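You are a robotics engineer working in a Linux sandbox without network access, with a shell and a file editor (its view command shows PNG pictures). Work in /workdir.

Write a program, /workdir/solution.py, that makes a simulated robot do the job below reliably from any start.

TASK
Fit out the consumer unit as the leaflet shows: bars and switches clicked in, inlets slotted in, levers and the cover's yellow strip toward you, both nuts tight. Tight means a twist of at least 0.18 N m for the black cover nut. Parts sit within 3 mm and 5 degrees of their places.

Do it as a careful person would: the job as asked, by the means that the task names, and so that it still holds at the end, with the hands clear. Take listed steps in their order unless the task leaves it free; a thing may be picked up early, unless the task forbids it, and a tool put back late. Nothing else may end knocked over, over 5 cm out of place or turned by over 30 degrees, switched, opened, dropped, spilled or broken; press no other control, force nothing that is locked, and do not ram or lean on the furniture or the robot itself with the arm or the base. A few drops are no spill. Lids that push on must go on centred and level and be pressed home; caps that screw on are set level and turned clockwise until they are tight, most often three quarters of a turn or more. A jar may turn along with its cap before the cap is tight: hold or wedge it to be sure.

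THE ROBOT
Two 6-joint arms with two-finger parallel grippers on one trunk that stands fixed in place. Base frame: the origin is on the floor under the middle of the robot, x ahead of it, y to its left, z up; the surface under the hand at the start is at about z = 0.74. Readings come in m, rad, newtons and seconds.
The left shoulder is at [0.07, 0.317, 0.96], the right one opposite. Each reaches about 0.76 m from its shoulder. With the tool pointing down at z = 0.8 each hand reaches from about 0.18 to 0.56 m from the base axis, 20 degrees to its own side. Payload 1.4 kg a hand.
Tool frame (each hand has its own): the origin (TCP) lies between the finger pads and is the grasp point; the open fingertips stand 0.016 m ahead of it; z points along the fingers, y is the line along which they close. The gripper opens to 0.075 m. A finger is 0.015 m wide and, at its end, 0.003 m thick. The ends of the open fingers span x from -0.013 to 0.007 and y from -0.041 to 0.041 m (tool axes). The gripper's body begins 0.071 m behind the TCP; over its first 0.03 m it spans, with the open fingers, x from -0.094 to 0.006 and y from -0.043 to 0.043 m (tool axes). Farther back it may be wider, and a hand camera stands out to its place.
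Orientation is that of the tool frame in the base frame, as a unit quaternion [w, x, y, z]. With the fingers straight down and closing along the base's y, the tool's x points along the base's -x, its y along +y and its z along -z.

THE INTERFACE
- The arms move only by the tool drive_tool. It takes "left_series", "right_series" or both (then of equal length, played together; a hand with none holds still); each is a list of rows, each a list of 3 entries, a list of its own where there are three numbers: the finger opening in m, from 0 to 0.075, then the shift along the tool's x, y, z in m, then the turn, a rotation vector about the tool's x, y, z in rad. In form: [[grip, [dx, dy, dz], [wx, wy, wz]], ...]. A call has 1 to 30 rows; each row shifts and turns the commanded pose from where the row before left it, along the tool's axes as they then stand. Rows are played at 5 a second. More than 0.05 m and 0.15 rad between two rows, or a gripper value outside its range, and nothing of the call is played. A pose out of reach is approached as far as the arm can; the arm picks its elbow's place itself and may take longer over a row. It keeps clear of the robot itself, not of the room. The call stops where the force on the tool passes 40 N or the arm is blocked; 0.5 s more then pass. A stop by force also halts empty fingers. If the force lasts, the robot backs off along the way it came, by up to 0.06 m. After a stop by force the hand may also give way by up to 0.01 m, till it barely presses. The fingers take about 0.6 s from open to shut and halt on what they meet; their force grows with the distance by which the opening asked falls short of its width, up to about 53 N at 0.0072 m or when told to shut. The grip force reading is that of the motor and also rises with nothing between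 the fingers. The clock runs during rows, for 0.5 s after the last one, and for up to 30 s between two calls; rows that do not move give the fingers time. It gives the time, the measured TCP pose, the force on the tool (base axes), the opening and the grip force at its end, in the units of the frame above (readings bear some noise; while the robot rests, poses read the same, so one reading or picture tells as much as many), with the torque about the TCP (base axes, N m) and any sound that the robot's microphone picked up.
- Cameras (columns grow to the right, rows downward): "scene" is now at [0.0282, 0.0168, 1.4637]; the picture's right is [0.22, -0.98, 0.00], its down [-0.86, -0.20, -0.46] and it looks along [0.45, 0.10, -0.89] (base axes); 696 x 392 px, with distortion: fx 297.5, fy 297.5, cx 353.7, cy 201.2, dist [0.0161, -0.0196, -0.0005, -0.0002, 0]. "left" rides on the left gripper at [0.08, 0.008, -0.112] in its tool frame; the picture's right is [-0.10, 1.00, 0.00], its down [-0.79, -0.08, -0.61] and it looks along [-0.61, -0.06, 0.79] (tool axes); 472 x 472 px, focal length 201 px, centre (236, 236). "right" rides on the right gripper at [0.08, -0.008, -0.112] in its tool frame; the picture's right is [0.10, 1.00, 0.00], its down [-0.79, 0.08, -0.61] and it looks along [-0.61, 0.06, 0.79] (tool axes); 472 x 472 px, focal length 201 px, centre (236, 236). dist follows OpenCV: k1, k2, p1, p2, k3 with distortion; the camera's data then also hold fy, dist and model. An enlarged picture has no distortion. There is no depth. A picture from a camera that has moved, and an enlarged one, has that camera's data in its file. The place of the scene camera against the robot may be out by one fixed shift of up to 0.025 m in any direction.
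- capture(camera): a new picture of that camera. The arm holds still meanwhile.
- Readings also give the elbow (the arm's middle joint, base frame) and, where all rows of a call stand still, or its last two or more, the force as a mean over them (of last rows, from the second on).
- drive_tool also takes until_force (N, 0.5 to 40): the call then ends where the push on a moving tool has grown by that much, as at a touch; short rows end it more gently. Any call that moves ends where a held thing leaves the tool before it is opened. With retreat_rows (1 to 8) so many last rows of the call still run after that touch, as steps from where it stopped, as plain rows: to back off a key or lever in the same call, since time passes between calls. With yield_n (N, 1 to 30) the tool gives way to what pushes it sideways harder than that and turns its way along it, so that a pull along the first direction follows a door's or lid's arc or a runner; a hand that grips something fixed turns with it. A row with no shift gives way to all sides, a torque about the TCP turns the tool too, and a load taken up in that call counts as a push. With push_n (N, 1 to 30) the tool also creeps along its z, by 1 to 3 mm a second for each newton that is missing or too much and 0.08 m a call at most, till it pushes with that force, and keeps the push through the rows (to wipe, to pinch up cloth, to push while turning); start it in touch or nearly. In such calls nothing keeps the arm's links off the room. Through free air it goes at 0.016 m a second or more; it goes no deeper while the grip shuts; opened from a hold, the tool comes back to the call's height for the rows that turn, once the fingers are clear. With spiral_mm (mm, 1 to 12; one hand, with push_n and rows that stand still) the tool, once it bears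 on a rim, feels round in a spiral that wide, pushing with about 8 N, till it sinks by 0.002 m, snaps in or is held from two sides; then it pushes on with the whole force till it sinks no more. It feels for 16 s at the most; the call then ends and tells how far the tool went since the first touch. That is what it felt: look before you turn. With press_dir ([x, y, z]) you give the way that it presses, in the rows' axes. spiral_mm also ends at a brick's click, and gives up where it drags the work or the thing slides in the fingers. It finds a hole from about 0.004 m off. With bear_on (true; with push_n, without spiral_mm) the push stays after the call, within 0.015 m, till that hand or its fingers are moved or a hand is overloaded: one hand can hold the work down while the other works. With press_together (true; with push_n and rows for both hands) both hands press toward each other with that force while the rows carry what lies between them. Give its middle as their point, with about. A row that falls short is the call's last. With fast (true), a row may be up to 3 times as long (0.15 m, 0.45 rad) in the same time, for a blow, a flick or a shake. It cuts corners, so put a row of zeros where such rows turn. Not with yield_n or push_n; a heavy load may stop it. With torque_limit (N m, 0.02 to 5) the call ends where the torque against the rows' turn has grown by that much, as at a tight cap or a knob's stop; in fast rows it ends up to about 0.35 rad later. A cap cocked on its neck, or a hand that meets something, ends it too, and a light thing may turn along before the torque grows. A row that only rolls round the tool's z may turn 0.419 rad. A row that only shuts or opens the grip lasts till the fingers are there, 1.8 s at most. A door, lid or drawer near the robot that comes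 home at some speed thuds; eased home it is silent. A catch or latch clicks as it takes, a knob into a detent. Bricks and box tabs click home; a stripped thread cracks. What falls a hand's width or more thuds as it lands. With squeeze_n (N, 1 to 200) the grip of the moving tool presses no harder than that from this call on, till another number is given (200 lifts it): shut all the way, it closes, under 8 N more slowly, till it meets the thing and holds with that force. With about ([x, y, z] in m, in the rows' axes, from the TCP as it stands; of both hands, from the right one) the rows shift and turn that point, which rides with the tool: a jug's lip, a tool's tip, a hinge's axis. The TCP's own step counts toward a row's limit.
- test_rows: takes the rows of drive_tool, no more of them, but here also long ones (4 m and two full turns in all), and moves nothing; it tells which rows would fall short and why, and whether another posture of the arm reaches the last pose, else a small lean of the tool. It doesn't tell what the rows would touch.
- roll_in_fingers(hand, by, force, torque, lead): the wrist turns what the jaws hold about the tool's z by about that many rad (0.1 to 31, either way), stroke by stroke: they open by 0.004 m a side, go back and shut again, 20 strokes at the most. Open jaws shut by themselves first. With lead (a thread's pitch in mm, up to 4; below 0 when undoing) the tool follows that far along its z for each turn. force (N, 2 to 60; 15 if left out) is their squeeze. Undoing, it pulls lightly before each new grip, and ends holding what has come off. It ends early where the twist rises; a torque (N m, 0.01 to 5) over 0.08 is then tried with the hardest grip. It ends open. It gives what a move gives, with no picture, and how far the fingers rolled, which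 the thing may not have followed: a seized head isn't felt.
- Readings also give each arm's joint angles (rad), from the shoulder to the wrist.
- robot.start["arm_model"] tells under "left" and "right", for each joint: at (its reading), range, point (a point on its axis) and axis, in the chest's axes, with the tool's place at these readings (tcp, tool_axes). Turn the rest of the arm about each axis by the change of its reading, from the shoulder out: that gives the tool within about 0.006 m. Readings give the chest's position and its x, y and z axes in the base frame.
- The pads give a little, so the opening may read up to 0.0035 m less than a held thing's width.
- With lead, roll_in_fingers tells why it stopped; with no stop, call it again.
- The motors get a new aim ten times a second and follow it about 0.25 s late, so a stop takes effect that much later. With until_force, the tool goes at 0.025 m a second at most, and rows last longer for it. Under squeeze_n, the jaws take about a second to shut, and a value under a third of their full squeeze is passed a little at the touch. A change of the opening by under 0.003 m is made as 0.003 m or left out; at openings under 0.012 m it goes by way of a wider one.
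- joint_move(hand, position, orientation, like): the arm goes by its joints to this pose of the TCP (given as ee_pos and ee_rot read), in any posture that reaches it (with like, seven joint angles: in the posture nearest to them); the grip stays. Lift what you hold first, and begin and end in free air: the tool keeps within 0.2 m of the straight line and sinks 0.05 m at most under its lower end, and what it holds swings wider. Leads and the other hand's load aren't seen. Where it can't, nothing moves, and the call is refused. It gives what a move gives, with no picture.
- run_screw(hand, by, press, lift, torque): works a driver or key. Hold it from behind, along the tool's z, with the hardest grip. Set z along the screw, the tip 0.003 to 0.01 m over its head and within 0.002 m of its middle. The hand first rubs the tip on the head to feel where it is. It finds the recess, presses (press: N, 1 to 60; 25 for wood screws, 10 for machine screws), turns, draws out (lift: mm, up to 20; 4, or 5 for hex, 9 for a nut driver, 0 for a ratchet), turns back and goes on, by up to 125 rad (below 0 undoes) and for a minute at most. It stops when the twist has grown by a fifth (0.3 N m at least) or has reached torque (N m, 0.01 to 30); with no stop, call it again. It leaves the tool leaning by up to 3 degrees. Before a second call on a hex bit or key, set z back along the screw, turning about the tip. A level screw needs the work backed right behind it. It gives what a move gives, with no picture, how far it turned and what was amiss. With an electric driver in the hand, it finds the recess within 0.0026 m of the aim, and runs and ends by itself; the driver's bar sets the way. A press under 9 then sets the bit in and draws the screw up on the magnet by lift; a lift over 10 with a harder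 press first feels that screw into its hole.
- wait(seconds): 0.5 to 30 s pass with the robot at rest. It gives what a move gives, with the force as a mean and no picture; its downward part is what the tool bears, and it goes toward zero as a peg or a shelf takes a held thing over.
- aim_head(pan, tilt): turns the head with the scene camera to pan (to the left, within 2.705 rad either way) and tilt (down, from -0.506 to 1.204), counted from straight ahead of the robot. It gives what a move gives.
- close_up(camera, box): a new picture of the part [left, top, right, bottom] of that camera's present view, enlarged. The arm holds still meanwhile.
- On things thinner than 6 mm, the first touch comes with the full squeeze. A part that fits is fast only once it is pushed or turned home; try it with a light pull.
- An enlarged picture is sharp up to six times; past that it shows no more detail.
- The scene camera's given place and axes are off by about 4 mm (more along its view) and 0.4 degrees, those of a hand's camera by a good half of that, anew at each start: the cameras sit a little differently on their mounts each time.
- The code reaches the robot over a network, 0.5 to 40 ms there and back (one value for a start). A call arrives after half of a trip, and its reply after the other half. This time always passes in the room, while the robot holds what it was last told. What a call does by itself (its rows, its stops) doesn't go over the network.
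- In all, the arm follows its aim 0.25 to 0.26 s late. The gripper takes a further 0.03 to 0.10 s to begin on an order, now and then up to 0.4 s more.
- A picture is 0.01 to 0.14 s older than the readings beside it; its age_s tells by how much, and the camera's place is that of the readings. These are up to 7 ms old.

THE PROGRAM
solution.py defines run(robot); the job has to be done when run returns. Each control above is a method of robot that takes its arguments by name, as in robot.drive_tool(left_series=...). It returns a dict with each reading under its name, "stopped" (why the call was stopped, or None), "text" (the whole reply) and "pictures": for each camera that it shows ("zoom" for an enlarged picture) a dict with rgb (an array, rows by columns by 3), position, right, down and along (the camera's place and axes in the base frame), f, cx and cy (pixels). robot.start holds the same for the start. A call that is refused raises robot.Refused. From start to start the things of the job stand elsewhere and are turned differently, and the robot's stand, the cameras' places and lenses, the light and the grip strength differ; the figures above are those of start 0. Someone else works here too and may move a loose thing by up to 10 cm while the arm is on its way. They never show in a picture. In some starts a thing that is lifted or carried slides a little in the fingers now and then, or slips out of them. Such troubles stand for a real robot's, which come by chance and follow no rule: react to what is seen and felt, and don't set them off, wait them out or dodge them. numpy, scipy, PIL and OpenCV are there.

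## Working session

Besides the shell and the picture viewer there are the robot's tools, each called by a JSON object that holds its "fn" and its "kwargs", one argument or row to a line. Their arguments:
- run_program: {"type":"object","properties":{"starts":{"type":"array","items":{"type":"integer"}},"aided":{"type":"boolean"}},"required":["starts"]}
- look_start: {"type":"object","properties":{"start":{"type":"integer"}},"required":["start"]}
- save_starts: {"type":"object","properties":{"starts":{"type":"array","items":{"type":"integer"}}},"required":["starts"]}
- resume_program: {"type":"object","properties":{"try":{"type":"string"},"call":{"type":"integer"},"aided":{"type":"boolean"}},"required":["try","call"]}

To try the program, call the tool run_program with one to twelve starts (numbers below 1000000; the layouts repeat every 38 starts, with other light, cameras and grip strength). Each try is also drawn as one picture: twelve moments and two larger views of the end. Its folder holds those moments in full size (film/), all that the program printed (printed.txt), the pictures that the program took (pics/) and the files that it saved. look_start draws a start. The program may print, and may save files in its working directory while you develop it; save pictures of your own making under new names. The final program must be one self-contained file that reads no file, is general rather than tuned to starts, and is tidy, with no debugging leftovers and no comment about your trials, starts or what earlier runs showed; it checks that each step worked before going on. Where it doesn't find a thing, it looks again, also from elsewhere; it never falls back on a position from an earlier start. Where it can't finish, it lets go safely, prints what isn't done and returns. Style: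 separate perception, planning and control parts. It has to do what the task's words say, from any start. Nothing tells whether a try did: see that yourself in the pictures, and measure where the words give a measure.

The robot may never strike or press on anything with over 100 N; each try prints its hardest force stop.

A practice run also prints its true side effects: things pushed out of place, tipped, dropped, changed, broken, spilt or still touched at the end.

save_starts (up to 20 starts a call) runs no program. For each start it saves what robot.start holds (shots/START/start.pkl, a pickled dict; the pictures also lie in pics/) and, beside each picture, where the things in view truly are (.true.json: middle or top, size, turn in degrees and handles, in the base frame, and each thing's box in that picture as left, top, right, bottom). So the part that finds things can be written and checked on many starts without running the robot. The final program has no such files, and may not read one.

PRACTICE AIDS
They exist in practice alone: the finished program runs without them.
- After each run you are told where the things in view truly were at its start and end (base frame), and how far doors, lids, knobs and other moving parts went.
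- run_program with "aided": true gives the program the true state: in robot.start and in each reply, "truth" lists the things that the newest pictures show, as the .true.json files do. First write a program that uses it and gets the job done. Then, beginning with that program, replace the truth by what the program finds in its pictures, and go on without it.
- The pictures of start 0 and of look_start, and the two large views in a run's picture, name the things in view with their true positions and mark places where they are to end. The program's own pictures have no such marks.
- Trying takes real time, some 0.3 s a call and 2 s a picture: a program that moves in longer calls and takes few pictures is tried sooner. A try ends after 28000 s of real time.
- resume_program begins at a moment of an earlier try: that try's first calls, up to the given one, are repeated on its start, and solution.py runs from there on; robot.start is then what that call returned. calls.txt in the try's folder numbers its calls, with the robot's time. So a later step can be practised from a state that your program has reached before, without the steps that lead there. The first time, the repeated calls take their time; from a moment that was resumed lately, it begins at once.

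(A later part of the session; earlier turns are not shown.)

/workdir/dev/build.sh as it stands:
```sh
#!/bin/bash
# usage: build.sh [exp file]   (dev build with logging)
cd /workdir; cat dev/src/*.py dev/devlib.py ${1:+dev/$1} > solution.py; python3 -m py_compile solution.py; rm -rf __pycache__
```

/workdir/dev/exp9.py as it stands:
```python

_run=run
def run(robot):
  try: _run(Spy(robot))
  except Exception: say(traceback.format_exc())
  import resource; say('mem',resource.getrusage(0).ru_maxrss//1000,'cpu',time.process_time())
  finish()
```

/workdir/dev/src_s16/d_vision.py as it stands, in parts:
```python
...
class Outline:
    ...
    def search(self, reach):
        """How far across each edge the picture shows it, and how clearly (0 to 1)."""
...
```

{"fn": "run_program", "kwargs": {
  "starts": [215,216,217,218,219,220,221,222]
}}

```text
start 215: the program ran to its end; ended at 1823 s after 1048 calls; force stops 0; side effects: none; picture: runs/062_start215/film.png
truly, at the start (base frame, m): cable inlet middle [0.309, 0.404, 0.758], turned -146.0 degrees; cable inlet middle [0.312, 0.036, 0.758], turned 138.0 degrees; cable inlet middle [0.27, -0.087, 0.758], turned 26.0 degrees; cable inlet middle [0.32, -0.263, 0.758], turned -66.0 degrees; white front cover middle [0.512, -0.442, 0.763], turned -176.0 degrees; red main switch middle [0.547, 0.294, 0.758], turned -104.0 degrees; blue earth leakage switch middle [0.422, 0.471, 0.758], turned -94.0 degrees; narrow circuit breaker middle [0.563, 0.15, 0.776], turned -104.0 degrees; narrow circuit breaker middle [0.444, 0.375, 0.776], turned -83.0 degrees; narrow circuit breaker middle [0.353, 0.327, 0.776], turned -101.0 degrees; blue earth leakage switch middle [0.635, 0.423, 0.758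], turned 111.0 degrees; narrow circuit breaker middle [0.313, 0.248, 0.776], turned -76.0 degrees; narrow circuit breaker middle [0.421, 0.235, 0.776], turned -113.0 degrees; narrow circuit breaker middle [0.368, 0.161, 0.776], turned -86.0 degrees; green earth bar middle [0.337, 0.105, 0.746], turned 4.0 degrees; blue neutral bar middle [0.328, 0.469, 0.746], turned 56.0 degrees
truly, at the end (base frame, m): cable inlet middle [0.539, 0.033, 0.762], turned -93.0 degrees; cable inlet middle [0.533, -0.078, 0.762], turned 87.0 degrees; cable inlet middle [0.53, -0.135, 0.762], turned -93.0 degrees; cable inlet middle [0.536, -0.022, 0.762], turned 87.0 degrees; white front cover middle [0.454, -0.045, 0.785], turned -93.0 degrees; red main switch middle [0.46, 0.045, 0.783], turned -93.0 degrees; blue earth leakage switch middle [0.458, 0.008, 0.783], turned -93.0 degrees; narrow circuit breaker middle [0.449, -0.146, 0.783], turned -94.0 degrees; narrow circuit breaker middle [0.45, -0.128, 0.783], turned -94.0 degrees; narrow circuit breaker middle [0.451, -0.11, 0.783], turned -94.0 degrees; blue earth leakage switch middle [0.452, -0.083, 0.783], turned -94.0 degrees; narrow circuit breaker middle [0.455, -0.037, 0.783], turned -93.0 degrees; narrow circuit breaker middle [0.454, -0.055, 0.783], turned -94.0 degrees; narrow circuit breaker middle [0.456, -0.019, 0.783], turned -93.0 degrees; green earth bar middle [0.393, 0.037, 0.756], turned 87.0 degrees; blue neutral bar middle [0.389, -0.043, 0.756], turned -93.0 degrees
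Setback at the leakage switch (part 9): the left hand's camera does not show the things where they should be.
Setback at the breaker (part 12): the left arm fell short: stopped in row 7 (left hand): the held thing left the tool; the commanded pose is now the measured one.
The consumer unit is fitted out.

start 216: the program ran to its end; ended at 2006 s after 1144 calls; force stops 0; side effects: none; picture: runs/062_start216/film.png
truly, at the start (base frame, m): cable inlet middle [0.297, 0.103, 0.758], turned -137.0 degrees; cable inlet middle [0.361, 0.076, 0.758], turned -115.0 degrees; cable inlet middle [0.308, -0.072, 0.758], turned 143.0 degrees; cable inlet middle [0.33, -0.242, 0.758], turned -73.0 degrees; white front cover middle [0.549, -0.468, 0.763], turned 177.0 degrees; red main switch middle [0.694, 0.397, 0.758], turned 40.0 degrees; blue earth leakage switch middle [0.642, 0.268, 0.758], turned -114.0 degrees; narrow circuit breaker middle [0.598, 0.107, 0.776], turned -94.0 degrees; narrow circuit breaker middle [0.554, 0.382, 0.776], turned -115.0 degrees; narrow circuit breaker middle [0.4, 0.318, 0.776], turned -108.0 degrees; blue earth leakage switch middle [0.426, 0.435, 0.758], turned 151.0 degrees; narrow circuit breaker middle [0.523, 0.275, 0.776], turned -94.0 degrees; narrow circuit breaker middle [0.468, 0.206, 0.776], turned -121.0 degrees; narrow circuit breaker middle [0.573, 0.175, 0.776], turned -77.0 degrees; green earth bar middle [0.322, 0.002, 0.746], turned -99.0 degrees; blue neutral bar middle [0.325, 0.188, 0.746], turned -39.0 degrees
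truly, at the end (base frame, m): cable inlet middle [0.592, -0.059, 0.762], turned 89.0 degrees; cable inlet middle [0.59, -0.171, 0.762], turned -91.0 degrees; white front cover middle [0.513, -0.085, 0.785], turned -91.0 degrees; red main switch middle [0.513, 0.005, 0.783], turned -91.0 degrees; blue earth leakage switch middle [0.511, -0.122, 0.782], turned -91.0 degrees; narrow circuit breaker middle [0.51, -0.186, 0.783], turned -92.0 degrees; narrow circuit breaker middle [0.511, -0.095, 0.783], turned -91.0 degrees; narrow circuit breaker middle [0.512, -0.058, 0.783], turned -92.0 degrees; blue earth leakage switch middle [0.513, -0.031, 0.783], turned -91.0 degrees; narrow circuit breaker middle [0.51, -0.149, 0.783], turned -92.0 degrees; narrow circuit breaker middle [0.512, -0.076, 0.783], turned -92.0 degrees; narrow circuit breaker middle [0.51, -0.167, 0.783], turned -92.0 degrees; green earth bar middle [0.447, -0.004, 0.756], turned -92.0 degrees; blue neutral bar middle [0.446, -0.084, 0.756], turned -91.0 degrees; black cover nut middle [0.509, -0.223, 0.809], turned 92.0 degrees; black cover nut middle [0.514, 0.052, 0.809], turned 82.0 degrees
Setback at the breaker (part 14): the right arm fell short: stopped in row 7 (right hand): the held thing left the tool; the commanded pose is now the measured one.
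Setback at the cover (part 17): the right arm fell short: stopped in row 7 (right hand): the held thing left the tool; the commanded pose is now the measured one.
Setback at the cover (part 17): the right arm fell short: stopped in row 7 (right hand): the held thing left the tool; the commanded pose is now the measured one.
The consumer unit is fitted out.

start 217: the program ran to its end; ended at 1672 s after 919 calls; force stops 0; side effects: none; picture: runs/062_start217/film.png
truly, at the start (base frame, m): cable inlet middle [0.279, 0.171, 0.758], turned -99.0 degrees; cable inlet middle [0.299, 0.029, 0.758], turned -140.0 degrees; cable inlet middle [0.24, -0.049, 0.758], turned 92.0 degrees; cable inlet middle [0.346, -0.038, 0.758], turned -100.0 degrees; white front cover middle [0.482, -0.379, 0.763], turned 157.0 degrees; red main switch middle [0.315, 0.53, 0.758], turned 93.0 degrees; blue earth leakage switch middle [0.534, 0.55, 0.758], turned 167.0 degrees; narrow circuit breaker middle [0.482, 0.283, 0.776], turned -85.0 degrees; narrow circuit breaker middle [0.377, 0.463, 0.776], turned -94.0 degrees; narrow circuit breaker middle [0.336, 0.389, 0.776], turned -82.0 degrees; blue earth leakage switch middle [0.489, 0.393, 0.758], turned 31.0 degrees; narrow circuit breaker middle [0.275, 0.255, 0.776], turned -52.0 degrees; narrow circuit breaker middle [0.38, 0.281, 0.776], turned -100.0 degrees; narrow circuit breaker middle [0.379, 0.231, 0.776], turned -85.0 degrees; green earth bar middle [0.208, 0.093, 0.746], turned 95.0 degrees; blue neutral bar middle [0.193, 0.442, 0.746], turned -117.0 degrees
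truly, at the end (base frame, m): cable inlet middle [0.517, 0.12, 0.762], turned -82.0 degrees; cable inlet middle [0.532, 0.009, 0.762], turned -82.0 degrees; cable inlet middle [0.525, 0.065, 0.762], turned 98.0 degrees; cable inlet middle [0.54, -0.046, 0.762], turned -82.0 degrees; white front cover middle [0.449, 0.027, 0.785], turned -82.0 degrees; red main switch middle [0.437, 0.117, 0.783], turned -83.0 degrees; blue earth leakage switch middle [0.442, 0.081, 0.782], turned -83.0 degrees; narrow circuit breaker middle [0.45, 0.017, 0.783], turned -82.0 degrees; narrow circuit breaker middle [0.463, -0.073, 0.783], turned -83.0 degrees; narrow circuit breaker middle [0.46, -0.055, 0.783], turned -83.0 degrees; blue earth leakage switch middle [0.454, -0.01, 0.783], turned -82.0 degrees; narrow circuit breaker middle [0.448, 0.035, 0.783], turned -83.0 degrees; narrow circuit breaker middle [0.458, -0.037, 0.783], turned -82.0 degrees; narrow circuit breaker middle [0.445, 0.054, 0.783], turned -83.0 degrees; green earth bar middle [0.373, 0.097, 0.756], turned -82.0 degrees; blue neutral bar middle [0.384, 0.018, 0.756], turned -82.0 degrees
The consumer unit is fitted out.

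start 218: the program ran to its end; ended at 1871 s after 1021 calls; force stops 1, the hardest at 64 N; side effects: none; picture: runs/062_start218/film.png
truly, at the start (base frame, m): cable inlet middle [0.661, 0.179, 0.758], turned 12.0 degrees; cable inlet middle [0.37, 0.087, 0.758], turned 17.0 degrees; cable inlet middle [0.39, -0.184, 0.758], turned 36.0 degrees; cable inlet middle [0.322, -0.255, 0.758], turned -11.0 degrees; white front cover middle [0.485, -0.463, 0.763], turned 178.0 degrees; red main switch middle [0.357, 0.263, 0.758], turned -124.0 degrees; blue earth leakage switch middle [0.745, 0.262, 0.758], turned -142.0 degrees; narrow circuit breaker middle [0.731, 0.059, 0.776], turned -111.0 degrees; narrow circuit breaker middle [0.495, 0.316, 0.776], turned -81.0 degrees; narrow circuit breaker middle [0.543, 0.273, 0.776], turned -95.0 degrees; blue earth leakage switch middle [0.521, 0.453, 0.758], turned -106.0 degrees; narrow circuit breaker middle [0.528, 0.23, 0.776], turned -98.0 degrees; narrow circuit breaker middle [0.532, 0.182, 0.776], turned -103.0 degrees; narrow circuit breaker middle [0.465, 0.117, 0.776], turned -121.0 degrees; green earth bar middle [0.655, 0.336, 0.746], turned -104.0 degrees; blue neutral bar middle [0.422, 0.413, 0.746], turned 162.0 degrees
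truly, at the end (base frame, m): cable inlet middle [0.623, -0.183, 0.762], turned -90.0 degrees; cable inlet middle [0.624, -0.015, 0.762], turned 90.0 degrees; white front cover middle [0.543, -0.099, 0.785], turned -90.0 degrees; red main switch middle [0.543, -0.008, 0.783], turned -90.0 degrees; blue earth leakage switch middle [0.543, -0.135, 0.783], turned -90.0 degrees; narrow circuit breaker middle [0.543, -0.199, 0.783], turned -90.0 degrees; narrow circuit breaker middle [0.543, -0.09, 0.783], turned -91.0 degrees; narrow circuit breaker middle [0.543, -0.181, 0.783], turned -90.0 degrees; blue earth leakage switch middle [0.543, -0.044, 0.783], turned -90.0 degrees; narrow circuit breaker middle [0.543, -0.108, 0.783], turned -90.0 degrees; narrow circuit breaker middle [0.543, -0.163, 0.783], turned -90.0 degrees; narrow circuit breaker middle [0.543, -0.072, 0.783], turned -90.0 degrees; blue neutral bar middle [0.477, -0.099, 0.756], turned 90.0 degrees; black cover nut middle [0.543, 0.039, 0.809], turned -105.0 degrees; black cover nut middle [0.543, -0.237, 0.809], turned 104.0 degrees
The consumer unit is fitted out.

start 219: the program ran to its end; ended at 1980 s after 1115 calls; force stops 0; side effects: none; picture: runs/062_start219/film.png
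truly, at the start (base frame, m): cable inlet middle [0.316, -0.165, 0.758], turned 148.0 degrees; cable inlet middle [0.646, -0.122, 0.758], turned 93.0 degrees; cable inlet middle [0.298, -0.064, 0.758], turned 44.0 degrees; cable inlet middle [0.269, -0.215, 0.758], turned -151.0 degrees; white front cover middle [0.409, -0.481, 0.763], turned 1.0 degrees; red main switch middle [0.478, 0.398, 0.758], turned 106.0 degrees; blue earth leakage switch middle [0.727, 0.255, 0.758], turned -173.0 degrees; narrow circuit breaker middle [0.595, -0.004, 0.776], turned -100.0 degrees; narrow circuit breaker middle [0.534, 0.249, 0.776], turned -112.0 degrees; narrow circuit breaker middle [0.406, 0.193, 0.776], turned -75.0 degrees; blue earth leakage switch middle [0.634, 0.138, 0.758], turned 50.0 degrees; narrow circuit breaker middle [0.514, 0.174, 0.776], turned -108.0 degrees; narrow circuit breaker middle [0.5, 0.126, 0.776], turned -85.0 degrees; narrow circuit breaker middle [0.482, 0.042, 0.776], turned -81.0 degrees; green earth bar middle [0.564, 0.334, 0.746], turned 103.0 degrees; blue neutral bar middle [0.412, 0.331, 0.746], turned -7.0 degrees
truly, at the end (base frame, m): cable inlet middle [0.583, -0.104, 0.762], turned -101.0 degrees; cable inlet middle [0.552, -0.269, 0.762], turned 80.0 degrees; cable inlet middle [0.572, -0.158, 0.762], turned 80.0 degrees; white front cover middle [0.49, -0.171, 0.785], turned -100.0 degrees; red main switch middle [0.505, -0.082, 0.783], turned -100.0 degrees; blue earth leakage switch middle [0.482, -0.208, 0.783], turned -101.0 degrees; narrow circuit breaker middle [0.471, -0.27, 0.783], turned -101.0 degrees; narrow circuit breaker middle [0.477, -0.234, 0.783], turned -101.0 degrees; narrow circuit breaker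 middle [0.49, -0.163, 0.783], turned -101.0 degrees; blue earth leakage switch middle [0.499, -0.118, 0.783], turned -100.0 degrees; narrow circuit breaker middle [0.474, -0.252, 0.783], turned -100.0 degrees; narrow circuit breaker middle [0.487, -0.181, 0.783], turned -101.0 degrees; narrow circuit breaker middle [0.494, -0.145, 0.783], turned -100.0 degrees; black cover nut middle [0.464, -0.308, 0.809], turned 51.0 degrees; black cover nut middle [0.513, -0.036, 0.809], turned 64.0 degrees
Setback at the main switch (part 8): the left arm fell short: stopped in row 6 (left hand): the held thing left the tool; the commanded pose is now the measured one.
Setback at the leakage switch (part 9): the left arm fell short: stopped in row 30 (left hand): the held thing left the tool; the commanded pose is now the measured one.
Setback at the leakage switch (part 13): the left arm fell short: stopped in row 4 (left hand): the held thing left the tool; the commanded pose is now the measured one.
The consumer unit is fitted out.

start 220: the program ran to its end; ended at 1917 s after 1046 calls; force stops 0; side effects: none; picture: runs/062_start220/film.png
truly, at the start (base frame, m): cable inlet middle [0.319, 0.197, 0.758], turned 127.0 degrees; cable inlet middle [0.36, -0.154, 0.758], turned 76.0 degrees; cable inlet middle [0.418, 0.113, 0.758], turned -9.0 degrees; cable inlet middle [0.368, -0.342, 0.758], turned 175.0 degrees; white front cover middle [0.442, -0.558, 0.763], turned -29.0 degrees; red main switch middle [0.654, 0.353, 0.758], turned -97.0 degrees; blue earth leakage switch middle [0.602, 0.221, 0.776], turned -88.0 degrees; narrow circuit breaker middle [0.619, 0.06, 0.776], turned -130.0 degrees; narrow circuit breaker middle [0.502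, 0.268, 0.776], turned -100.0 degrees; narrow circuit breaker middle [0.463, 0.223, 0.776], turned -90.0 degrees; blue earth leakage switch middle [0.714, 0.188, 0.758], turned 161.0 degrees; narrow circuit breaker middle [0.479, 0.166, 0.776], turned -86.0 degrees; narrow circuit breaker middle [0.514, 0.115, 0.776], turned -92.0 degrees; narrow circuit breaker middle [0.446, 0.058, 0.776], turned -92.0 degrees; green earth bar middle [0.36, 0.296, 0.746], turned -81.0 degrees; blue neutral bar middle [0.346, 0.079, 0.746], turned 89.0 degrees
truly, at the end (base frame, m): cable inlet middle [0.589, -0.076, 0.762], turned -95.0 degrees; cable inlet middle [0.576, -0.243, 0.762], turned 85.0 degrees; cable inlet middle [0.584, -0.131, 0.762], turned 85.0 degrees; white front cover middle [0.503, -0.152, 0.785], turned -95.0 degrees; red main switch middle [0.51, -0.062, 0.783], turned -95.0 degrees; blue earth leakage switch middle [0.507, -0.098, 0.783], turned -95.0 degrees; narrow circuit breaker middle [0.494, -0.252, 0.783], turned -95.0 degrees; narrow circuit breaker middle [0.497, -0.216, 0.783], turned -95.0 degrees; narrow circuit breaker middle [0.503, -0.143, 0.782], turned -95.0 degrees; blue earth leakage switch middle [0.5, -0.189, 0.783], turned -95.0 degrees; narrow circuit breaker middle [0.502, -0.161, 0.783], turned -95.0 degrees; narrow circuit breaker middle [0.496, -0.234, 0.783], turned -95.0 degrees; narrow circuit breaker middle [0.505, -0.125, 0.783], turned -94.0 degrees; blue neutral bar middle [0.437, -0.147, 0.756], turned 85.0 degrees; blue neutral bar middle [0.43, -0.227, 0.756], turned 85.0 degrees; black cover nut middle [0.491, -0.29, 0.809], turned -86.0 degrees
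The consumer unit is fitted out.

start 221: the program ran to its end; ended at 2212 s after 1252 calls; force stops 0; side effects: none; picture: runs/062_start221/film.png
truly, at the start (base frame, m): cable inlet middle [0.414, -0.012, 0.758], turned 78.0 degrees; cable inlet middle [0.424, -0.134, 0.758], turned -72.0 degrees; cable inlet middle [0.715, -0.211, 0.758], turned -153.0 degrees; white front cover middle [0.475, -0.426, 0.763], turned 102.0 degrees; red main switch middle [0.609, 0.433, 0.758], turned -164.0 degrees; blue earth leakage switch middle [0.34, 0.2, 0.758], turned 168.0 degrees; narrow circuit breaker middle [0.691, 0.175, 0.776], turned -83.0 degrees; narrow circuit breaker middle [0.472, 0.355, 0.776], turned -78.0 degrees; narrow circuit breaker middle [0.491, 0.304, 0.776], turned -85.0 degrees; blue earth leakage switch middle [0.631, 0.247, 0.758], turned 78.0 degrees; narrow circuit breaker middle [0.442, 0.241, 0.776], turned -71.0 degrees; narrow circuit breaker middle [0.486, 0.195, 0.776], turned -83.0 degrees; narrow circuit breaker middle [0.52, 0.157, 0.776], turned -91.0 degrees; green earth bar middle [0.429, 0.471, 0.746], turned 147.0 degrees; blue neutral bar middle [0.309, 0.359, 0.746], turned 89.0 degrees; blue neutral bar middle [0.324, 0.085, 0.746], turned -81.0 degrees
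truly, at the end (base frame, m): white front cover middle [0.559, -0.056, 0.785], turned -81.0 degrees; red main switch middle [0.544, 0.034, 0.783], turned -81.0 degrees; blue earth leakage switch middle [0.55, -0.002, 0.783], turned -81.0 degrees; narrow circuit breaker middle [0.576, -0.155, 0.783], turned -81.0 degrees; narrow circuit breaker middle [0.561, -0.065, 0.783], turned -81.0 degrees; narrow circuit breaker middle [0.57, -0.119, 0.783], turned -81.0 degrees; blue earth leakage switch middle [0.565, -0.092, 0.783], turned -81.0 degrees; narrow circuit breaker middle [0.555, -0.029, 0.783], turned -81.0 degrees; narrow circuit breaker middle [0.558, -0.047, 0.783], turned -81.0 degrees; narrow circuit breaker middle [0.573, -0.137, 0.783], turned -81.0 degrees; blue neutral bar middle [0.494, -0.067, 0.756], turned -81.0 degrees; black cover nut middle [0.582, -0.192, 0.809], turned -145.0 degrees; black cover nut middle [0.537, 0.08, 0.809], turned -9.0 degrees
Setback at the leakage switch (part 9): the right arm fell short: stopped in row 4 (right hand): the held thing left the tool; the commanded pose is now the measured one.
Setback at the breaker (part 10): the breaker has not stayed in its place.
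Setback at the breaker (part 16): the right arm fell short: stopped in row 8 (right hand): the held thing left the tool; the commanded pose is now the measured one.
The consumer unit is fitted out.

start 222: the program ran to its end; ended at 1969 s after 1136 calls; force stops 0; side effects: none; picture: runs/062_start222/film.png
truly, at the start (base frame, m): cable inlet middle [0.323, -0.15, 0.758], turned -96.0 degrees; cable inlet middle [0.263, -0.255, 0.758], turned 7.0 degrees; cable inlet middle [0.276, -0.199, 0.758], turned 31.0 degrees; cable inlet middle [0.349, 0.064, 0.758], turned 110.0 degrees; white front cover middle [0.371, -0.509, 0.763], turned 142.0 degrees; red main switch middle [0.773, 0.204, 0.758], turned -161.0 degrees; blue earth leakage switch middle [0.641, 0.222, 0.776], turned -98.0 degrees; narrow circuit breaker middle [0.655, 0.025, 0.776], turned -118.0 degrees; narrow circuit breaker middle [0.43, 0.249, 0.776], turned -115.0 degrees; narrow circuit breaker middle [0.643, 0.282, 0.776], turned -86.0 degrees; blue earth leakage switch middle [0.663, 0.118, 0.776], turned -102.0 degrees; narrow circuit breaker middle [0.535, 0.226, 0.776], turned -90.0 degrees; narrow circuit breaker middle [0.542, 0.161, 0.776], turned -125.0 degrees; narrow circuit breaker middle [0.555, 0.099, 0.776], turned -96.0 degrees; green earth bar middle [0.358, 0.162, 0.746], turned -77.0 degrees; blue neutral bar middle [0.457, 0.169, 0.746], turned -69.0 degrees
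truly, at the end (base frame, m): cable inlet middle [0.564, -0.157, 0.762], turned 77.0 degrees; white front cover middle [0.493, -0.109, 0.785], turned -104.0 degrees; red main switch middle [0.514, -0.022, 0.783], turned -103.0 degrees; blue earth leakage switch middle [0.506, -0.058, 0.783], turned -104.0 degrees; narrow circuit breaker middle [0.47, -0.208, 0.783], turned -104.0 degrees; narrow circuit breaker middle [0.499, -0.084, 0.783], turned -104.0 degrees; narrow circuit breaker middle [0.474, -0.19, 0.783], turned -104.0 degrees; blue earth leakage switch middle [0.485, -0.146, 0.783], turned -104.0 degrees; narrow circuit breaker middle [0.495, -0.102, 0.783], turned -104.0 degrees; narrow circuit breaker middle [0.491, -0.119, 0.783], turned -103.0 degrees; narrow circuit breaker middle [0.478, -0.173, 0.783], turned -104.0 degrees; green earth bar middle [0.448, -0.017, 0.756], turned 76.0 degrees; blue neutral bar middle [0.41, -0.173, 0.756], turned 77.0 degrees; black cover nut middle [0.525, 0.024, 0.809], turned 165.0 degrees; black cover nut middle [0.461, -0.245, 0.809], turned 59.0 degrees
Setback at the neutral bar (part 3): the neutral bar does not go into its place.
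Setback at the leakage switch (part 13): the right arm fell short: stopped in row 5 (right hand): the held thing left the tool; the commanded pose is now the measured one.
The consumer unit is fitted out.
```

```bash
cd /workdir/runs; cat ../dev/open_unit.py; python3 ../dev/open_unit.py 062_start215:0.454:-0.045 062_start216:0.513:-0.085 062_start217:0.449:0.027 062_start218:0.543:-0.099 062_start219:0.49:-0.171 062_start220:0.503:-0.152 062_start221:0.559:-0.056 062_start222:0.493:-0.109; head -5 062_start218/calls.txt | cut -c1-300; grep -n -i "force\|stop" 062_start218/calls.txt | cut -c1-260 | head
```

```text
# last scene picture of each run in which the unit is still open: crop round the unit
import sys,glob,json,cv2,numpy as np
def load(f): return json.load(open(f)), cv2.imread(f[:-4]+'png')
def proj(d,P):
    R=np.array([d['right'],d['down'],d['along']]); L=(P-np.array(d['position']))@R.T
    return L[...,:2]/L[...,2:]*d['f']+[d['cx'],d['cy']]
out=[]
for a in sys.argv[1:]:
    run,x,y=a.split(':'); x,y=float(x),float(y)
    fs=sorted(glob.glob('/workdir/runs/%s/pics/*_zoom.json'%run),key=lambda f:int(f.split('/')[-1].split('_')[0]))
    fs=[f for f in fs if json.load(open(f))['position'][2]>1.35]
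    n=lambda f:int(f.split('/')[-1].split('_')[0])
    groups=[]
    for f in fs:
        if groups and n(f)-n(groups[-1][-1])==1: groups[-1].append(f)
        else: groups.append([f])
    X,Y=np.mgrid[x+.16:x-.12:-.0007,y+.2:y-.2:-.0007]; P=np.dstack([X,Y,0*X+.75])
    for g in groups[::-1]:
        im=np.zeros(X.shape+(3,),np.uint8)
        for f in g:
            d,rgb=load(f); cv2.remap(rgb,proj(d,P).astype(np.float32),None,cv2.INTER_CUBIC,im,cv2.BORDER_TRANSPARENT)
        b,gr,r=[im[...,k].astype(int) for k in range(3)]
        if ((gr>r+15)&(gr>b+15)).sum()>200: break
    cv2.putText(im,'%s #%d'%(run,n(g[0])),(5,18),0,.55,(0,255,255),1); out.append(cv2.resize(im,(571,400)))
while len(out)%3: out.append(0*out[0])
cv2.imwrite('/tmp/chk/open.png',np.vstack([np.hstack(out[k:k+3]) for k in range(0,len(out),3)]))
1 1.7 s joint_move
2 4.0 s joint_move
3 5.1 s aim_head
4 5.2 s capture
5 5.2 s close_up
```

View /tmp/chk/open.png

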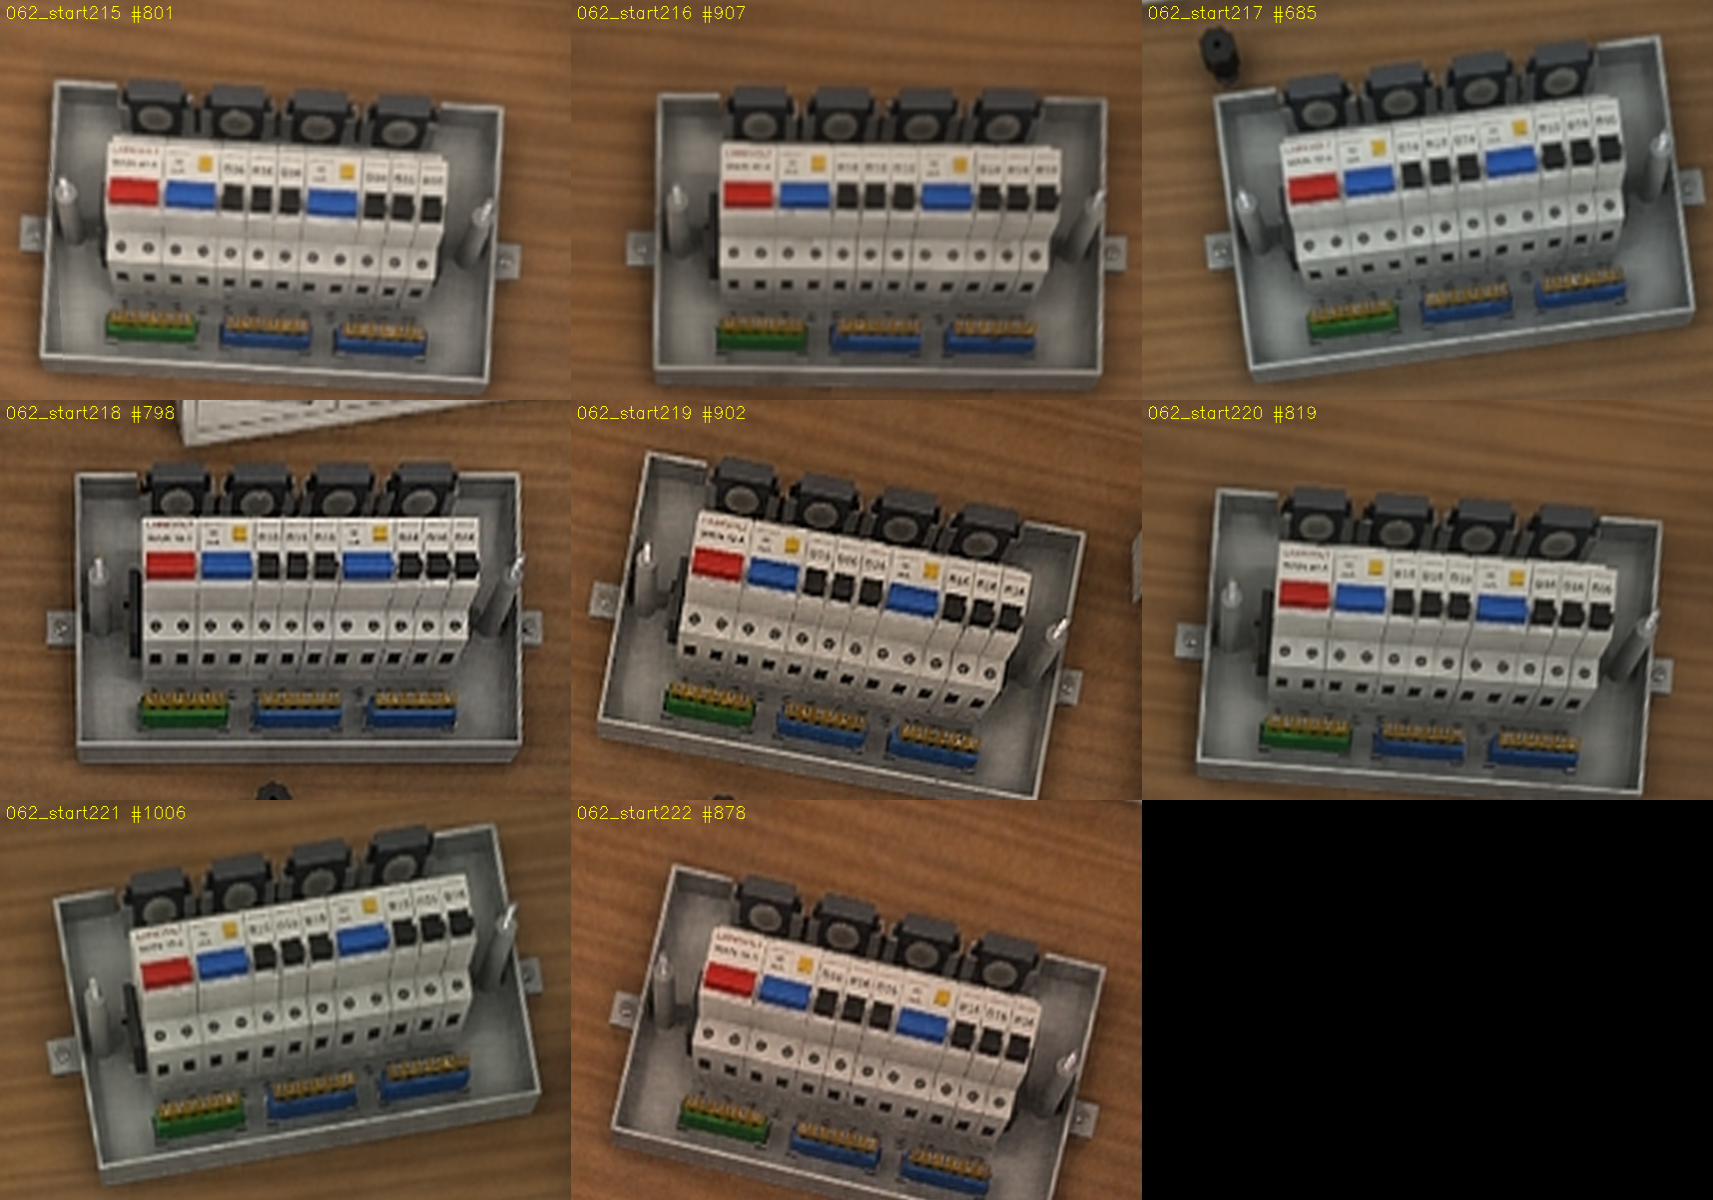

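```bash
cd /workdir/runs; python3 - <<'E'
import glob,re
R=[];n=0
for f in sorted(glob.glob('0[4-6]*/log.txt')):
    if int(f[:3])<46: continue
    n+=1
    L=open(f).read().splitlines(); last=''
    for i,l in enumerate(L):
        if re.search(r'\(part \d+\) call|poke|stroke',l): last=l
        m=re.search(r'!! (\d+) (\w+) stopped in row (\d+).*passed its limit at (\d+) N',l)
        if m: R.append((int(m[4]),f[:-8],m[1],'row',m[3],re.sub(r'\[.*\]','',last)[5:110],'|',L[i-1][5:70]))
print(n,len(R))
for r in sorted(R)[::-1][:16]: print(*r)
E
cd ../dev; sed -n 8,200p src/i_arm.py
```

```text
47 1
40 060_start210 552 row 1 breaker (part 10) call 523 breaker  left 3.11 final tilt 30 44.20 skew 0 lean 9 |   seen [ 0.5 -1.0 -0.2 -0.4 -0.1 -0.2] bend 0.53
class Trouble(Exception):
    """A step did not work as planned."""


class Lag:
    """Learns how far the command has to lead each joint.

    A Kalman filter holds six values each for: a plain offset, friction, friction that grows with
    the load, and sag under the load; its last value is the weight of the held thing.
    """
    SPREAD = np.r_[[0.002] * 6, [0.003] * 6, [0.03] * 6, [0.03] * 6, 0]
    JITTER = np.diag([0.55 * MM] * 3 + [0.002] * 3)  # of the tool's command

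    def __init__(self, kinematics):
        self.kinematics = kinematics
        self.values = np.r_[[0] * 6, 0.006, 0.007, 0.007, 0.009, 0.009, 0.007, [0.05] * 6, [0] * 7]
        self.covariance = np.diag(self.SPREAD ** 2)

    def _terms(self, q, lead, centre):
        load = self.kinematics.weight_torques(q) / self.kinematics.STIFFNESS
        return np.column_stack([np.eye(6), np.diag(lead), np.diag(lead * np.abs(load)), np.diag(load),
                                self.kinematics.give(q, centre)[:, 2]])

    def predict(self, q, lead, centre):
        return self._terms(q, lead, centre) @ self.values

    def learn(self, q, lead, centre, lag, sliding_joints):
        H = self._terms(q, lead, centre)[sliding_joints]
        jitter = np.linalg.solve(self.kinematics.jacobian(q), self.JITTER)[sliding_joints]
        spread = H @ self.covariance @ H.T + jitter @ jitter.T + 0.0015 ** 2 * np.eye(len(H))
        surprise = lag[sliding_joints] - H @ self.values
        gain = np.linalg.solve(spread, H @ self.covariance).T / max(1, surprise @ np.linalg.solve(spread, surprise) / 25)
        self.values += gain @ surprise
        self.covariance += np.diag(0.003 * self.SPREAD ** 2) - gain @ H @ self.covariance

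    def restart(self, which, value, spread):
        """Sets some of the values anew."""
        self.values[which], self.covariance[which], self.covariance[:, which] = value, 0, 0
        self.covariance[which, which] = spread ** 2


class Arm:
    """Drives one arm to true poses in spite of its friction, and keeps track of what it holds."""
    ROW_SHIFT, ROW_TURN = 0.04, 0.13
    CLEAR_VIEW = (88, 0, 384, 296)  # the part of the hand camera's view above the gripper's body

    def __init__(self, robot, hand):
        self.robot, self.hand, start = robot, hand, robot.start
        self.kinematics = Kinematics(hand, start["arm_model"][hand], np.array(start["chest position"]))
        self.model, self.lag = ArmModel(self.kinematics), Lag(self.kinematics)
        self.q, self.play = self.kinematics.from_reading(start[hand + "_joint angles"]), np.zeros(6)
        self.snaps, self.pops, self.slipped = 0, 0, False
        self.note(start)
        self.mount = inv(self.read_pose) @ camera_pose(start["pictures"][hand])
        self.command, self.sent, self.grip = self.q, self.read_pose, OPEN
        self.colours, self.adrift = None, True
        self.held, self.hold = None, np.eye(4)

    def note(self, reply):
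        q = self.kinematics.from_reading(reply[self.hand + "_joint angles"])
        self.model.moved(q - self.q)
        self.q, self.reply = q, reply
        heard = str(reply.get("heard"))
        self.snaps += heard.count("snap") + heard.count("click")
        self.pops += heard.count("pop")
        self.opening = reply[self.hand + "_gripper_width"]
        self.force = np.array(reply[self.hand + "_wrist_force"])
        rotation = Rotation.from_quat(np.roll(reply[self.hand + "_ee_rot"], -1))
        self.read_pose = pose(reply[self.hand + "_ee_pos"], rotation.as_matrix())

    @property
    def pose(self):
        return self.model.tool(self.q, self.play)

    @property
    def held_pose(self):
        return self.pose @ self.hold

    def take(self, body):
        """Notes that the hand now holds this body, or nothing."""
        self.held, self.hold = body, inv(self.pose) @ body.T if body else np.eye(4)
        self.slipped = False
        weight = WEIGHTS[body.kind] if body else 0
        self.lag.restart([-1], weight, 0.3 * weight)

    def jump(self, q):
        """Goes to these joint angles by the robot's own way; only for free air."""
        T = self.kinematics.forward(q)
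        quaternion = np.roll(Rotation.from_matrix(T[:3, :3]).as_quat(), 1)
        self.play = np.clip(self.play + (q - self.q) / ArmModel.HALF_PLAY, -1, 1)
        self.note(self.robot.joint_move(hand=self.hand, position=T[:3, 3].tolist(), orientation=quaternion.tolist()))
        self.command, self.sent, self.adrift = np.array(q), T, False
        self.lag.restart(range(6), 0, 0.001)

    def lose_command(self):
        """Notes that the robot has set its command by itself, near the pose that it reads."""
        self.command, self.sent, self.adrift = self.q, self.kinematics.forward(self.q), True
        self.lag.restart(range(6), 0, 0.015)

    def send(self, commands, **options):
        """Plays commanded joint angles as rows of the tool; rows count to four decimals."""
        rows = []
        for T in self.kinematics.forward(commands):
            count = int(max(np.divide(gap(self.sent, T), (0.049, 0.148)))) + 1
            for part in between(self.sent, T, np.arange(1, count + 1) / count):
                step = inv(self.sent) @ part
                twist = np.r_[step[:3, 3], rotvec(step)].round(4)
                twist *= np.abs(twist).max() > 1.5e-4
                self.sent = self.sent @ pose(twist[:3], rot(twist[3:]))
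                rows.append([float(self.grip), twist[:3].tolist(), twist[3:].tolist()])
        self.command = commands[-1]
        for first in range(0, len(rows), 30):
            self.note(self.robot.drive_tool(**{self.hand + "_series": rows[first:first + 30]}, **options))
            if self.reply["stopped"] or "out of reach" in self.reply["text"] and len(commands) > 1:
                self.lose_command()
                self.slipped |= "left the tool" in self.reply["text"]
                raise Trouble("the %s arm fell short: %s" % (self.hand, self.reply["stopped"] or "out of reach"))

    def follow(self, way, speed=1.0, touching=False, **options):
        """Brings the joints' readings along a way, easing in and out and leading them by their friction."""
        way = np.vstack([self.q, way])
        poses = self.kinematics.forward(way)
        lengths = [max(np.divide(gap(a, b), (self.ROW_SHIFT, self.ROW_TURN))) for a, b in zip(poses, poses[1:])]
        along = np.cumsum([0] + lengths)
        count = int(along[-1] / speed + min(4, along[-1])) + 3
        pace = np.minimum(np.minimum((np.arange(count) + 0.5) / 3, ((count - np.arange(count)) / 6) ** 2), 1)
        stops = along[-1] * np.cumsum(np.r_[0, pace]) / pace.sum()
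        rows = np.column_stack([np.interp(stops, along, joint) for joint in way.T])
        if not touching and self.kinematics.bend(rows[-1]) < 0.8:
            rows = self._with_run_up(rows)
        centre = apply(self.hold, self.held.shape.middle) if self.held else PAD
        middle, full = (self.lag.predict(self.q, np.full(6, lead), centre) for lead in (0, 1))
        lead, commands = np.clip((self.command - self.q - middle) / (full - middle), -0.5, 0.5), []
        for before, after in zip(rows, rows[1:]):
            lead = np.clip(lead + (after - before) / 0.0015, -1, 1)
            self.play = np.clip(self.play + (after - before) / ArmModel.HALF_PLAY, -1, 1)
            commands.append(after + self.lag.predict(after, lead, centre))
        self.send(commands, **options)
        moved = ((self.q - rows[[0, -4]]) * lead).max(0) > 0.006
        self.play = np.clip(self.play - (rows[-1] - self.q) / ArmModel.HALF_PLAY * ~moved, -1, 1)
        log("follow", self.hand, rows[0], rows[-1], self.q, self.command, lead, len(commands), touching, self.held and self.held.kind, self.lag.values.copy())
        if not touching:
            if gap(self.kinematics.forward(self.q), poses[-1])[0] > 0.03:
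                raise Trouble("something holds the %s arm back" % self.hand)
            self.lag.learn(self.q, lead, centre, self.command - self.q, moved & (np.abs(lead) == 1))

    def _with_run_up(self, rows):
        """Lets a nearly straight arm end by stretching; else its friction would take a side by chance."""
        bend = self.kinematics.bend(rows[-1])
        fold = (np.sqrt(bend ** 2 + 0.035) - bend) * Kinematics.FOLD
        rows = np.vstack([rows, rows[-1], rows[-1]])
        rows[-5:] += np.outer((0.6, 1, 0.5, 0.15, 0), fold)
        return rows

    def joints_for(self, T):
        """The readings at which the tool gets to T from here, with the play taken up on the way."""
        change = self.model.joints(T, self.play) - self.q
        q = self.model.joints(T, np.where(np.abs(change) > 0.001, np.sign(change), self.play))
        return np.clip(q, self.kinematics.low + 0.02, self.kinematics.high - 0.02)

    def move(self, *poses, speed=0.3, **options):
        """Brings the tool through these poses in straight lines."""
        way = []
        for A, B in zip((self.pose,) + poses, poses):
            count = int(max(np.divide(gap(A, B), (0.015, 0.2)))) + 1
            way += [self.joints_for(step) for step in between(A, B, np.arange(1, count + 1) / count)]
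        self.follow(way, speed, **options)

    def twist(self, poses, torque):
        """Turns a gripped thing through these poses; tells whether it has stopped the hand or thrown it off."""
        try:
            self.move(*poses, speed=1.1, touching=True, torque_limit=torque)
        except Trouble:
            if not any(word in str(self.reply["stopped"]) for word in ("torque", "left the tool")):
                raise
            return True
        return False

    def push(self, force, point=PAD):
        """Adds a force at a point of the tool to what the tool bears on."""
        self.send(np.linspace(self.command, self.command + self.kinematics.give(self.q, point) @ force, 3)[1:])

    def set_grip(self, opening, **options):
        self.grip = min(opening, OPEN)
        for _ in range(2):
            with contextlib.suppress(Trouble):
                return self.send([self.command], **options)

    def fingers(self):
        T = self.pose
        return [Body("finger " + name, T @ pose(side * self.opening / 2 * EY)) for name, side in zip("-+", SIDES)]

    def picture(self, wide=False):
```

```bash
cd /workdir/runs; grep -h "force on the tool" 0[45]*/log.txt | sed 's/.*the force on the tool//' | cut -c1-60 | sort | uniq -c | sort -k6 -n | tail -15; cd ../dev; ./build.sh exp9.py
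```

```text
      1  passed its limit at 40 N (the readings are from after the s
      1  passed its limit at 49 N (the readings are from after the s
```

{"fn": "run_program", "kwargs": {
  "starts": [218,256]
}}

```text
start 218: the program ran to its end; ended at 1914 s after 1021 calls; force stops 0; side effects: none; picture: runs/063_start218/film.png
truly, at the start (base frame, m): cable inlet middle [0.661, 0.179, 0.758], turned 12.0 degrees; cable inlet middle [0.37, 0.087, 0.758], turned 17.0 degrees; cable inlet middle [0.39, -0.184, 0.758], turned 36.0 degrees; cable inlet middle [0.322, -0.255, 0.758], turned -11.0 degrees; white front cover middle [0.485, -0.463, 0.763], turned 178.0 degrees; red main switch middle [0.357, 0.263, 0.758], turned -124.0 degrees; blue earth leakage switch middle [0.745, 0.262, 0.758], turned -142.0 degrees; narrow circuit breaker middle [0.731, 0.059, 0.776], turned -111.0 degrees; narrow circuit breaker middle [0.495, 0.316, 0.776], turned -81.0 degrees; narrow circuit breaker middle [0.543, 0.273, 0.776], turned -95.0 degrees; blue earth leakage switch middle [0.521, 0.453, 0.758], turned -106.0 degrees; narrow circuit breaker middle [0.528, 0.23, 0.776], turned -98.0 degrees; narrow circuit breaker middle [0.532, 0.182, 0.776], turned -103.0 degrees; narrow circuit breaker middle [0.465, 0.117, 0.776], turned -121.0 degrees; green earth bar middle [0.655, 0.336, 0.746], turned -104.0 degrees; blue neutral bar middle [0.422, 0.413, 0.746], turned 162.0 degrees
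truly, at the end (base frame, m): cable inlet middle [0.624, -0.183, 0.762], turned -90.0 degrees; cable inlet middle [0.623, -0.015, 0.762], turned 90.0 degrees; white front cover middle [0.543, -0.099, 0.785], turned -90.0 degrees; red main switch middle [0.543, -0.008, 0.783], turned -90.0 degrees; blue earth leakage switch middle [0.543, -0.135, 0.783], turned -90.0 degrees; narrow circuit breaker middle [0.543, -0.199, 0.783], turned -90.0 degrees; narrow circuit breaker middle [0.543, -0.09, 0.783], turned -90.0 degrees; narrow circuit breaker middle [0.543, -0.181, 0.783], turned -90.0 degrees; blue earth leakage switch middle [0.543, -0.044, 0.783], turned -90.0 degrees; narrow circuit breaker middle [0.543, -0.108, 0.783], turned -90.0 degrees; narrow circuit breaker middle [0.543, -0.163, 0.783], turned -90.0 degrees; narrow circuit breaker middle [0.543, -0.072, 0.783], turned -90.0 degrees; blue neutral bar middle [0.477, -0.099, 0.756], turned 90.0 degrees; black cover nut middle [0.543, 0.039, 0.809], turned -116.0 degrees; black cover nut middle [0.543, -0.237, 0.809], turned 96.0 degrees
The consumer unit is fitted out.

start 256: the program ran to its end; ended at 1840 s after 998 calls; force stops 0; side effects: none; picture: runs/063_start256/film.png
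truly, at the start (base frame, m): cable inlet middle [0.661, 0.179, 0.758], turned 12.0 degrees; cable inlet middle [0.37, 0.087, 0.758], turned 17.0 degrees; cable inlet middle [0.39, -0.184, 0.758], turned 36.0 degrees; cable inlet middle [0.322, -0.255, 0.758], turned -11.0 degrees; white front cover middle [0.485, -0.463, 0.763], turned 178.0 degrees; red main switch middle [0.357, 0.263, 0.758], turned -124.0 degrees; blue earth leakage switch middle [0.745, 0.262, 0.758], turned -142.0 degrees; narrow circuit breaker middle [0.731, 0.059, 0.776], turned -111.0 degrees; narrow circuit breaker middle [0.495, 0.316, 0.776], turned -81.0 degrees; narrow circuit breaker middle [0.543, 0.273, 0.776], turned -95.0 degrees; blue earth leakage switch middle [0.521, 0.453, 0.758], turned -106.0 degrees; narrow circuit breaker middle [0.528, 0.23, 0.776], turned -98.0 degrees; narrow circuit breaker middle [0.532, 0.182, 0.776], turned -103.0 degrees; narrow circuit breaker middle [0.465, 0.117, 0.776], turned -121.0 degrees; green earth bar middle [0.655, 0.336, 0.746], turned -104.0 degrees; blue neutral bar middle [0.422, 0.413, 0.746], turned 162.0 degrees
truly, at the end (base frame, m): cable inlet middle [0.624, -0.127, 0.762], turned -90.0 degrees; cable inlet middle [0.623, -0.015, 0.762], turned 89.0 degrees; cable inlet middle [0.623, -0.071, 0.762], turned -90.0 degrees; white front cover middle [0.543, -0.098, 0.785], turned -90.0 degrees; red main switch middle [0.543, -0.008, 0.783], turned -90.0 degrees; blue earth leakage switch middle [0.543, -0.135, 0.783], turned -90.0 degrees; narrow circuit breaker middle [0.543, -0.199, 0.783], turned -90.0 degrees; narrow circuit breaker middle [0.543, -0.09, 0.783], turned -90.0 degrees; narrow circuit breaker middle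 [0.543, -0.181, 0.783], turned -90.0 degrees; blue earth leakage switch middle [0.543, -0.044, 0.783], turned -90.0 degrees; narrow circuit breaker middle [0.543, -0.108, 0.783], turned -90.0 degrees; narrow circuit breaker middle [0.543, -0.163, 0.783], turned -90.0 degrees; narrow circuit breaker middle [0.543, -0.072, 0.783], turned -90.0 degrees; green earth bar middle [0.477, -0.019, 0.756], turned 89.0 degrees; blue neutral bar middle [0.477, -0.099, 0.756], turned 90.0 degrees; black cover nut middle [0.543, 0.039, 0.809], turned -101.0 degrees
The consumer unit is fitted out.
```

```bash
cd /workdir/runs; grep joint_move 062_start218/calls.txt | tr '\n' ';'; echo; grep joint_move 063_start218/calls.txt | tr '\n' ';'; echo; grep "(part .*call\|poke" 063_start218/log.txt | sed 's/\[.*\]//' | cut -c1-120
```

```text
1 1.7 s joint_move;2 4.0 s joint_move;77 151.7 s joint_move;145 249.1 s joint_move;184 307.4 s joint_move;286 472.6 s joint_move;308 506.7 s joint_move;374 610.8 s joint_move;393 644.0 s joint_move;449 736.2 s joint_move;470 773.4 s joint_move;497 817.5 s joint_move;518 854.8 s joint_move;545 898.7 s joint_move;585 959.5 s joint_move;616 1003.8 s joint_move;644 1046.4 s joint_move;664 1078.6 s joint_move;691 1120.4 s joint_move;713 1160.1 s joint_move;762 1240.8 s joint_move;901 1545.7 s joint_move;904 1554.1 s joint_move;1019 1862.7 s joint_move;
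1 1.7 s joint_move;2 4.0 s joint_move;77 150.8 s joint_move;147 250.6 s joint_move;185 307.4 s joint_move;291 478.1 s joint_move;313 512.4 s joint_move;365 599.6 s joint_move;384 632.5 s joint_move;439 721.9 s joint_move;460 758.7 s joint_move;488 803.0 s joint_move;509 840.1 s joint_move;536 883.4 s joint_move;575 943.2 s joint_move;630 1025.2 s joint_move;649 1056.5 s joint_move;690 1113.7 s joint_move;712 1153.4 s joint_move;760 1233.1 s joint_move;902 1563.1 s joint_move;905 1571.6 s joint_move;
  89 earth bar (part 1) call 56 earth bar  left 3.22 set down tilt 50 60.00 skew 0 lean 0
 120 earth bar (part 1) call 74 earth bar  right 1.46 final tilt 15 13.00 skew 0 lean 0
 168 neutral bar (part 2) call 104 neutral bar  right 3.32 set down tilt 45 60.00 skew 0 lean 0
 194 neutral bar (part 2) call 121 neutral bar  right 1.22 final tilt 5 13.00 skew 0 lean 0
 223 neutral bar (part 3) call 144 neutral bar  left 3.71 set down tilt 5 60.00 skew 0 lean 0
 245 neutral bar (part 3) call 164 neutral bar  left 2.64 set down tilt 35 60.00 skew 0 lean 0
 271 neutral bar (part 3) call 182 neutral bar  right 1.15 final tilt 0 13.00 skew 0 lean 0
 307 inlet (part 4) call 208 inlet  right 2.79 final tilt 45 44.00 skew 0 lean 0
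 359 inlet (part 5) call 239 inlet  right 2.43 final tilt 40 44.00 skew 0 lean 0
 409 inlet (part 6) call 266 inlet  right 2.12 final tilt 35 44.00 skew 0 lean 0
 446 inlet (part 7) call 288 inlet  left 3.59 set down tilt 55 14.80 skew 0 lean 0
 476 inlet (part 7) call 310 inlet  right 2.02 final tilt 35 44.00 skew 0 lean 0
 526 main switch (part 8) call 336 main switch  right 2.15 final tilt 55 44.20 skew 0 lean 0
 573 leakage switch (part 9) call 362 leakage switch  left 3.22 set down tilt 25 44.20 skew 0 lean 0
 604 leakage switch (part 9) call 382 leakage switch  right 2.03 final tilt 55 44.20 skew 0 lean 0
 652 breaker (part 10) call 412 breaker  right 2.17 final tilt 35 44.20 skew 0 lean 0
 691 breaker (part 11) call 436 breaker  left 2.68 set down tilt 10 44.20 skew 0 lean 0
 728 breaker (part 11) call 457 breaker  right 1.63 final tilt 15 44.20 skew 0 lean 0
 775 breaker (part 12) call 485 breaker  left 2.74 set down tilt 10 44.20 skew 0 lean 0
 810 breaker (part 12) call 506 breaker  right 1.58 final tilt 10 44.20 skew 0 lean 0
 852 leakage switch (part 13) call 533 breaker  left 1.17 set down tilt 20 17.70 skew 0 lean 0
 880 leakage switch (part 13) call 553 leakage switch  left 4.19 set down tilt 55 44.20 skew 11 lean 0
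 908 leakage switch (part 13) call 572 leakage switch  right 1.61 final tilt 25 44.20 skew 0 lean 0
 957 breaker (part 14) call 603 breaker  right 2.07 final tilt 35 44.20 skew 0 lean 0
 994 breaker (part 15) call 627 breaker  left 2.58 set down tilt 20 17.70 skew 0 lean 0
1027 breaker (part 15) call 647 breaker  right 1.41 final tilt 5 44.20 skew 0 lean 0
1087 breaker (part 16) call 688 breaker  left 3.51 set down tilt 55 17.70 skew 0 lean 0
1119 breaker (part 16) call 709 breaker  right 1.51 final tilt 5 44.20 skew 0 lean 0
1167 cover (part 17) call 737 cover  right 1.95 final tilt 35 52.80 skew 0 lean 0
1196 nut (part 18) call 757 nut  left 1.41 final tilt 25 24.00 skew 0 lean 0
1528 nut (part 19) call 901 nut  right 1.16 final tilt 10 24.00 skew 0 lean 0
```

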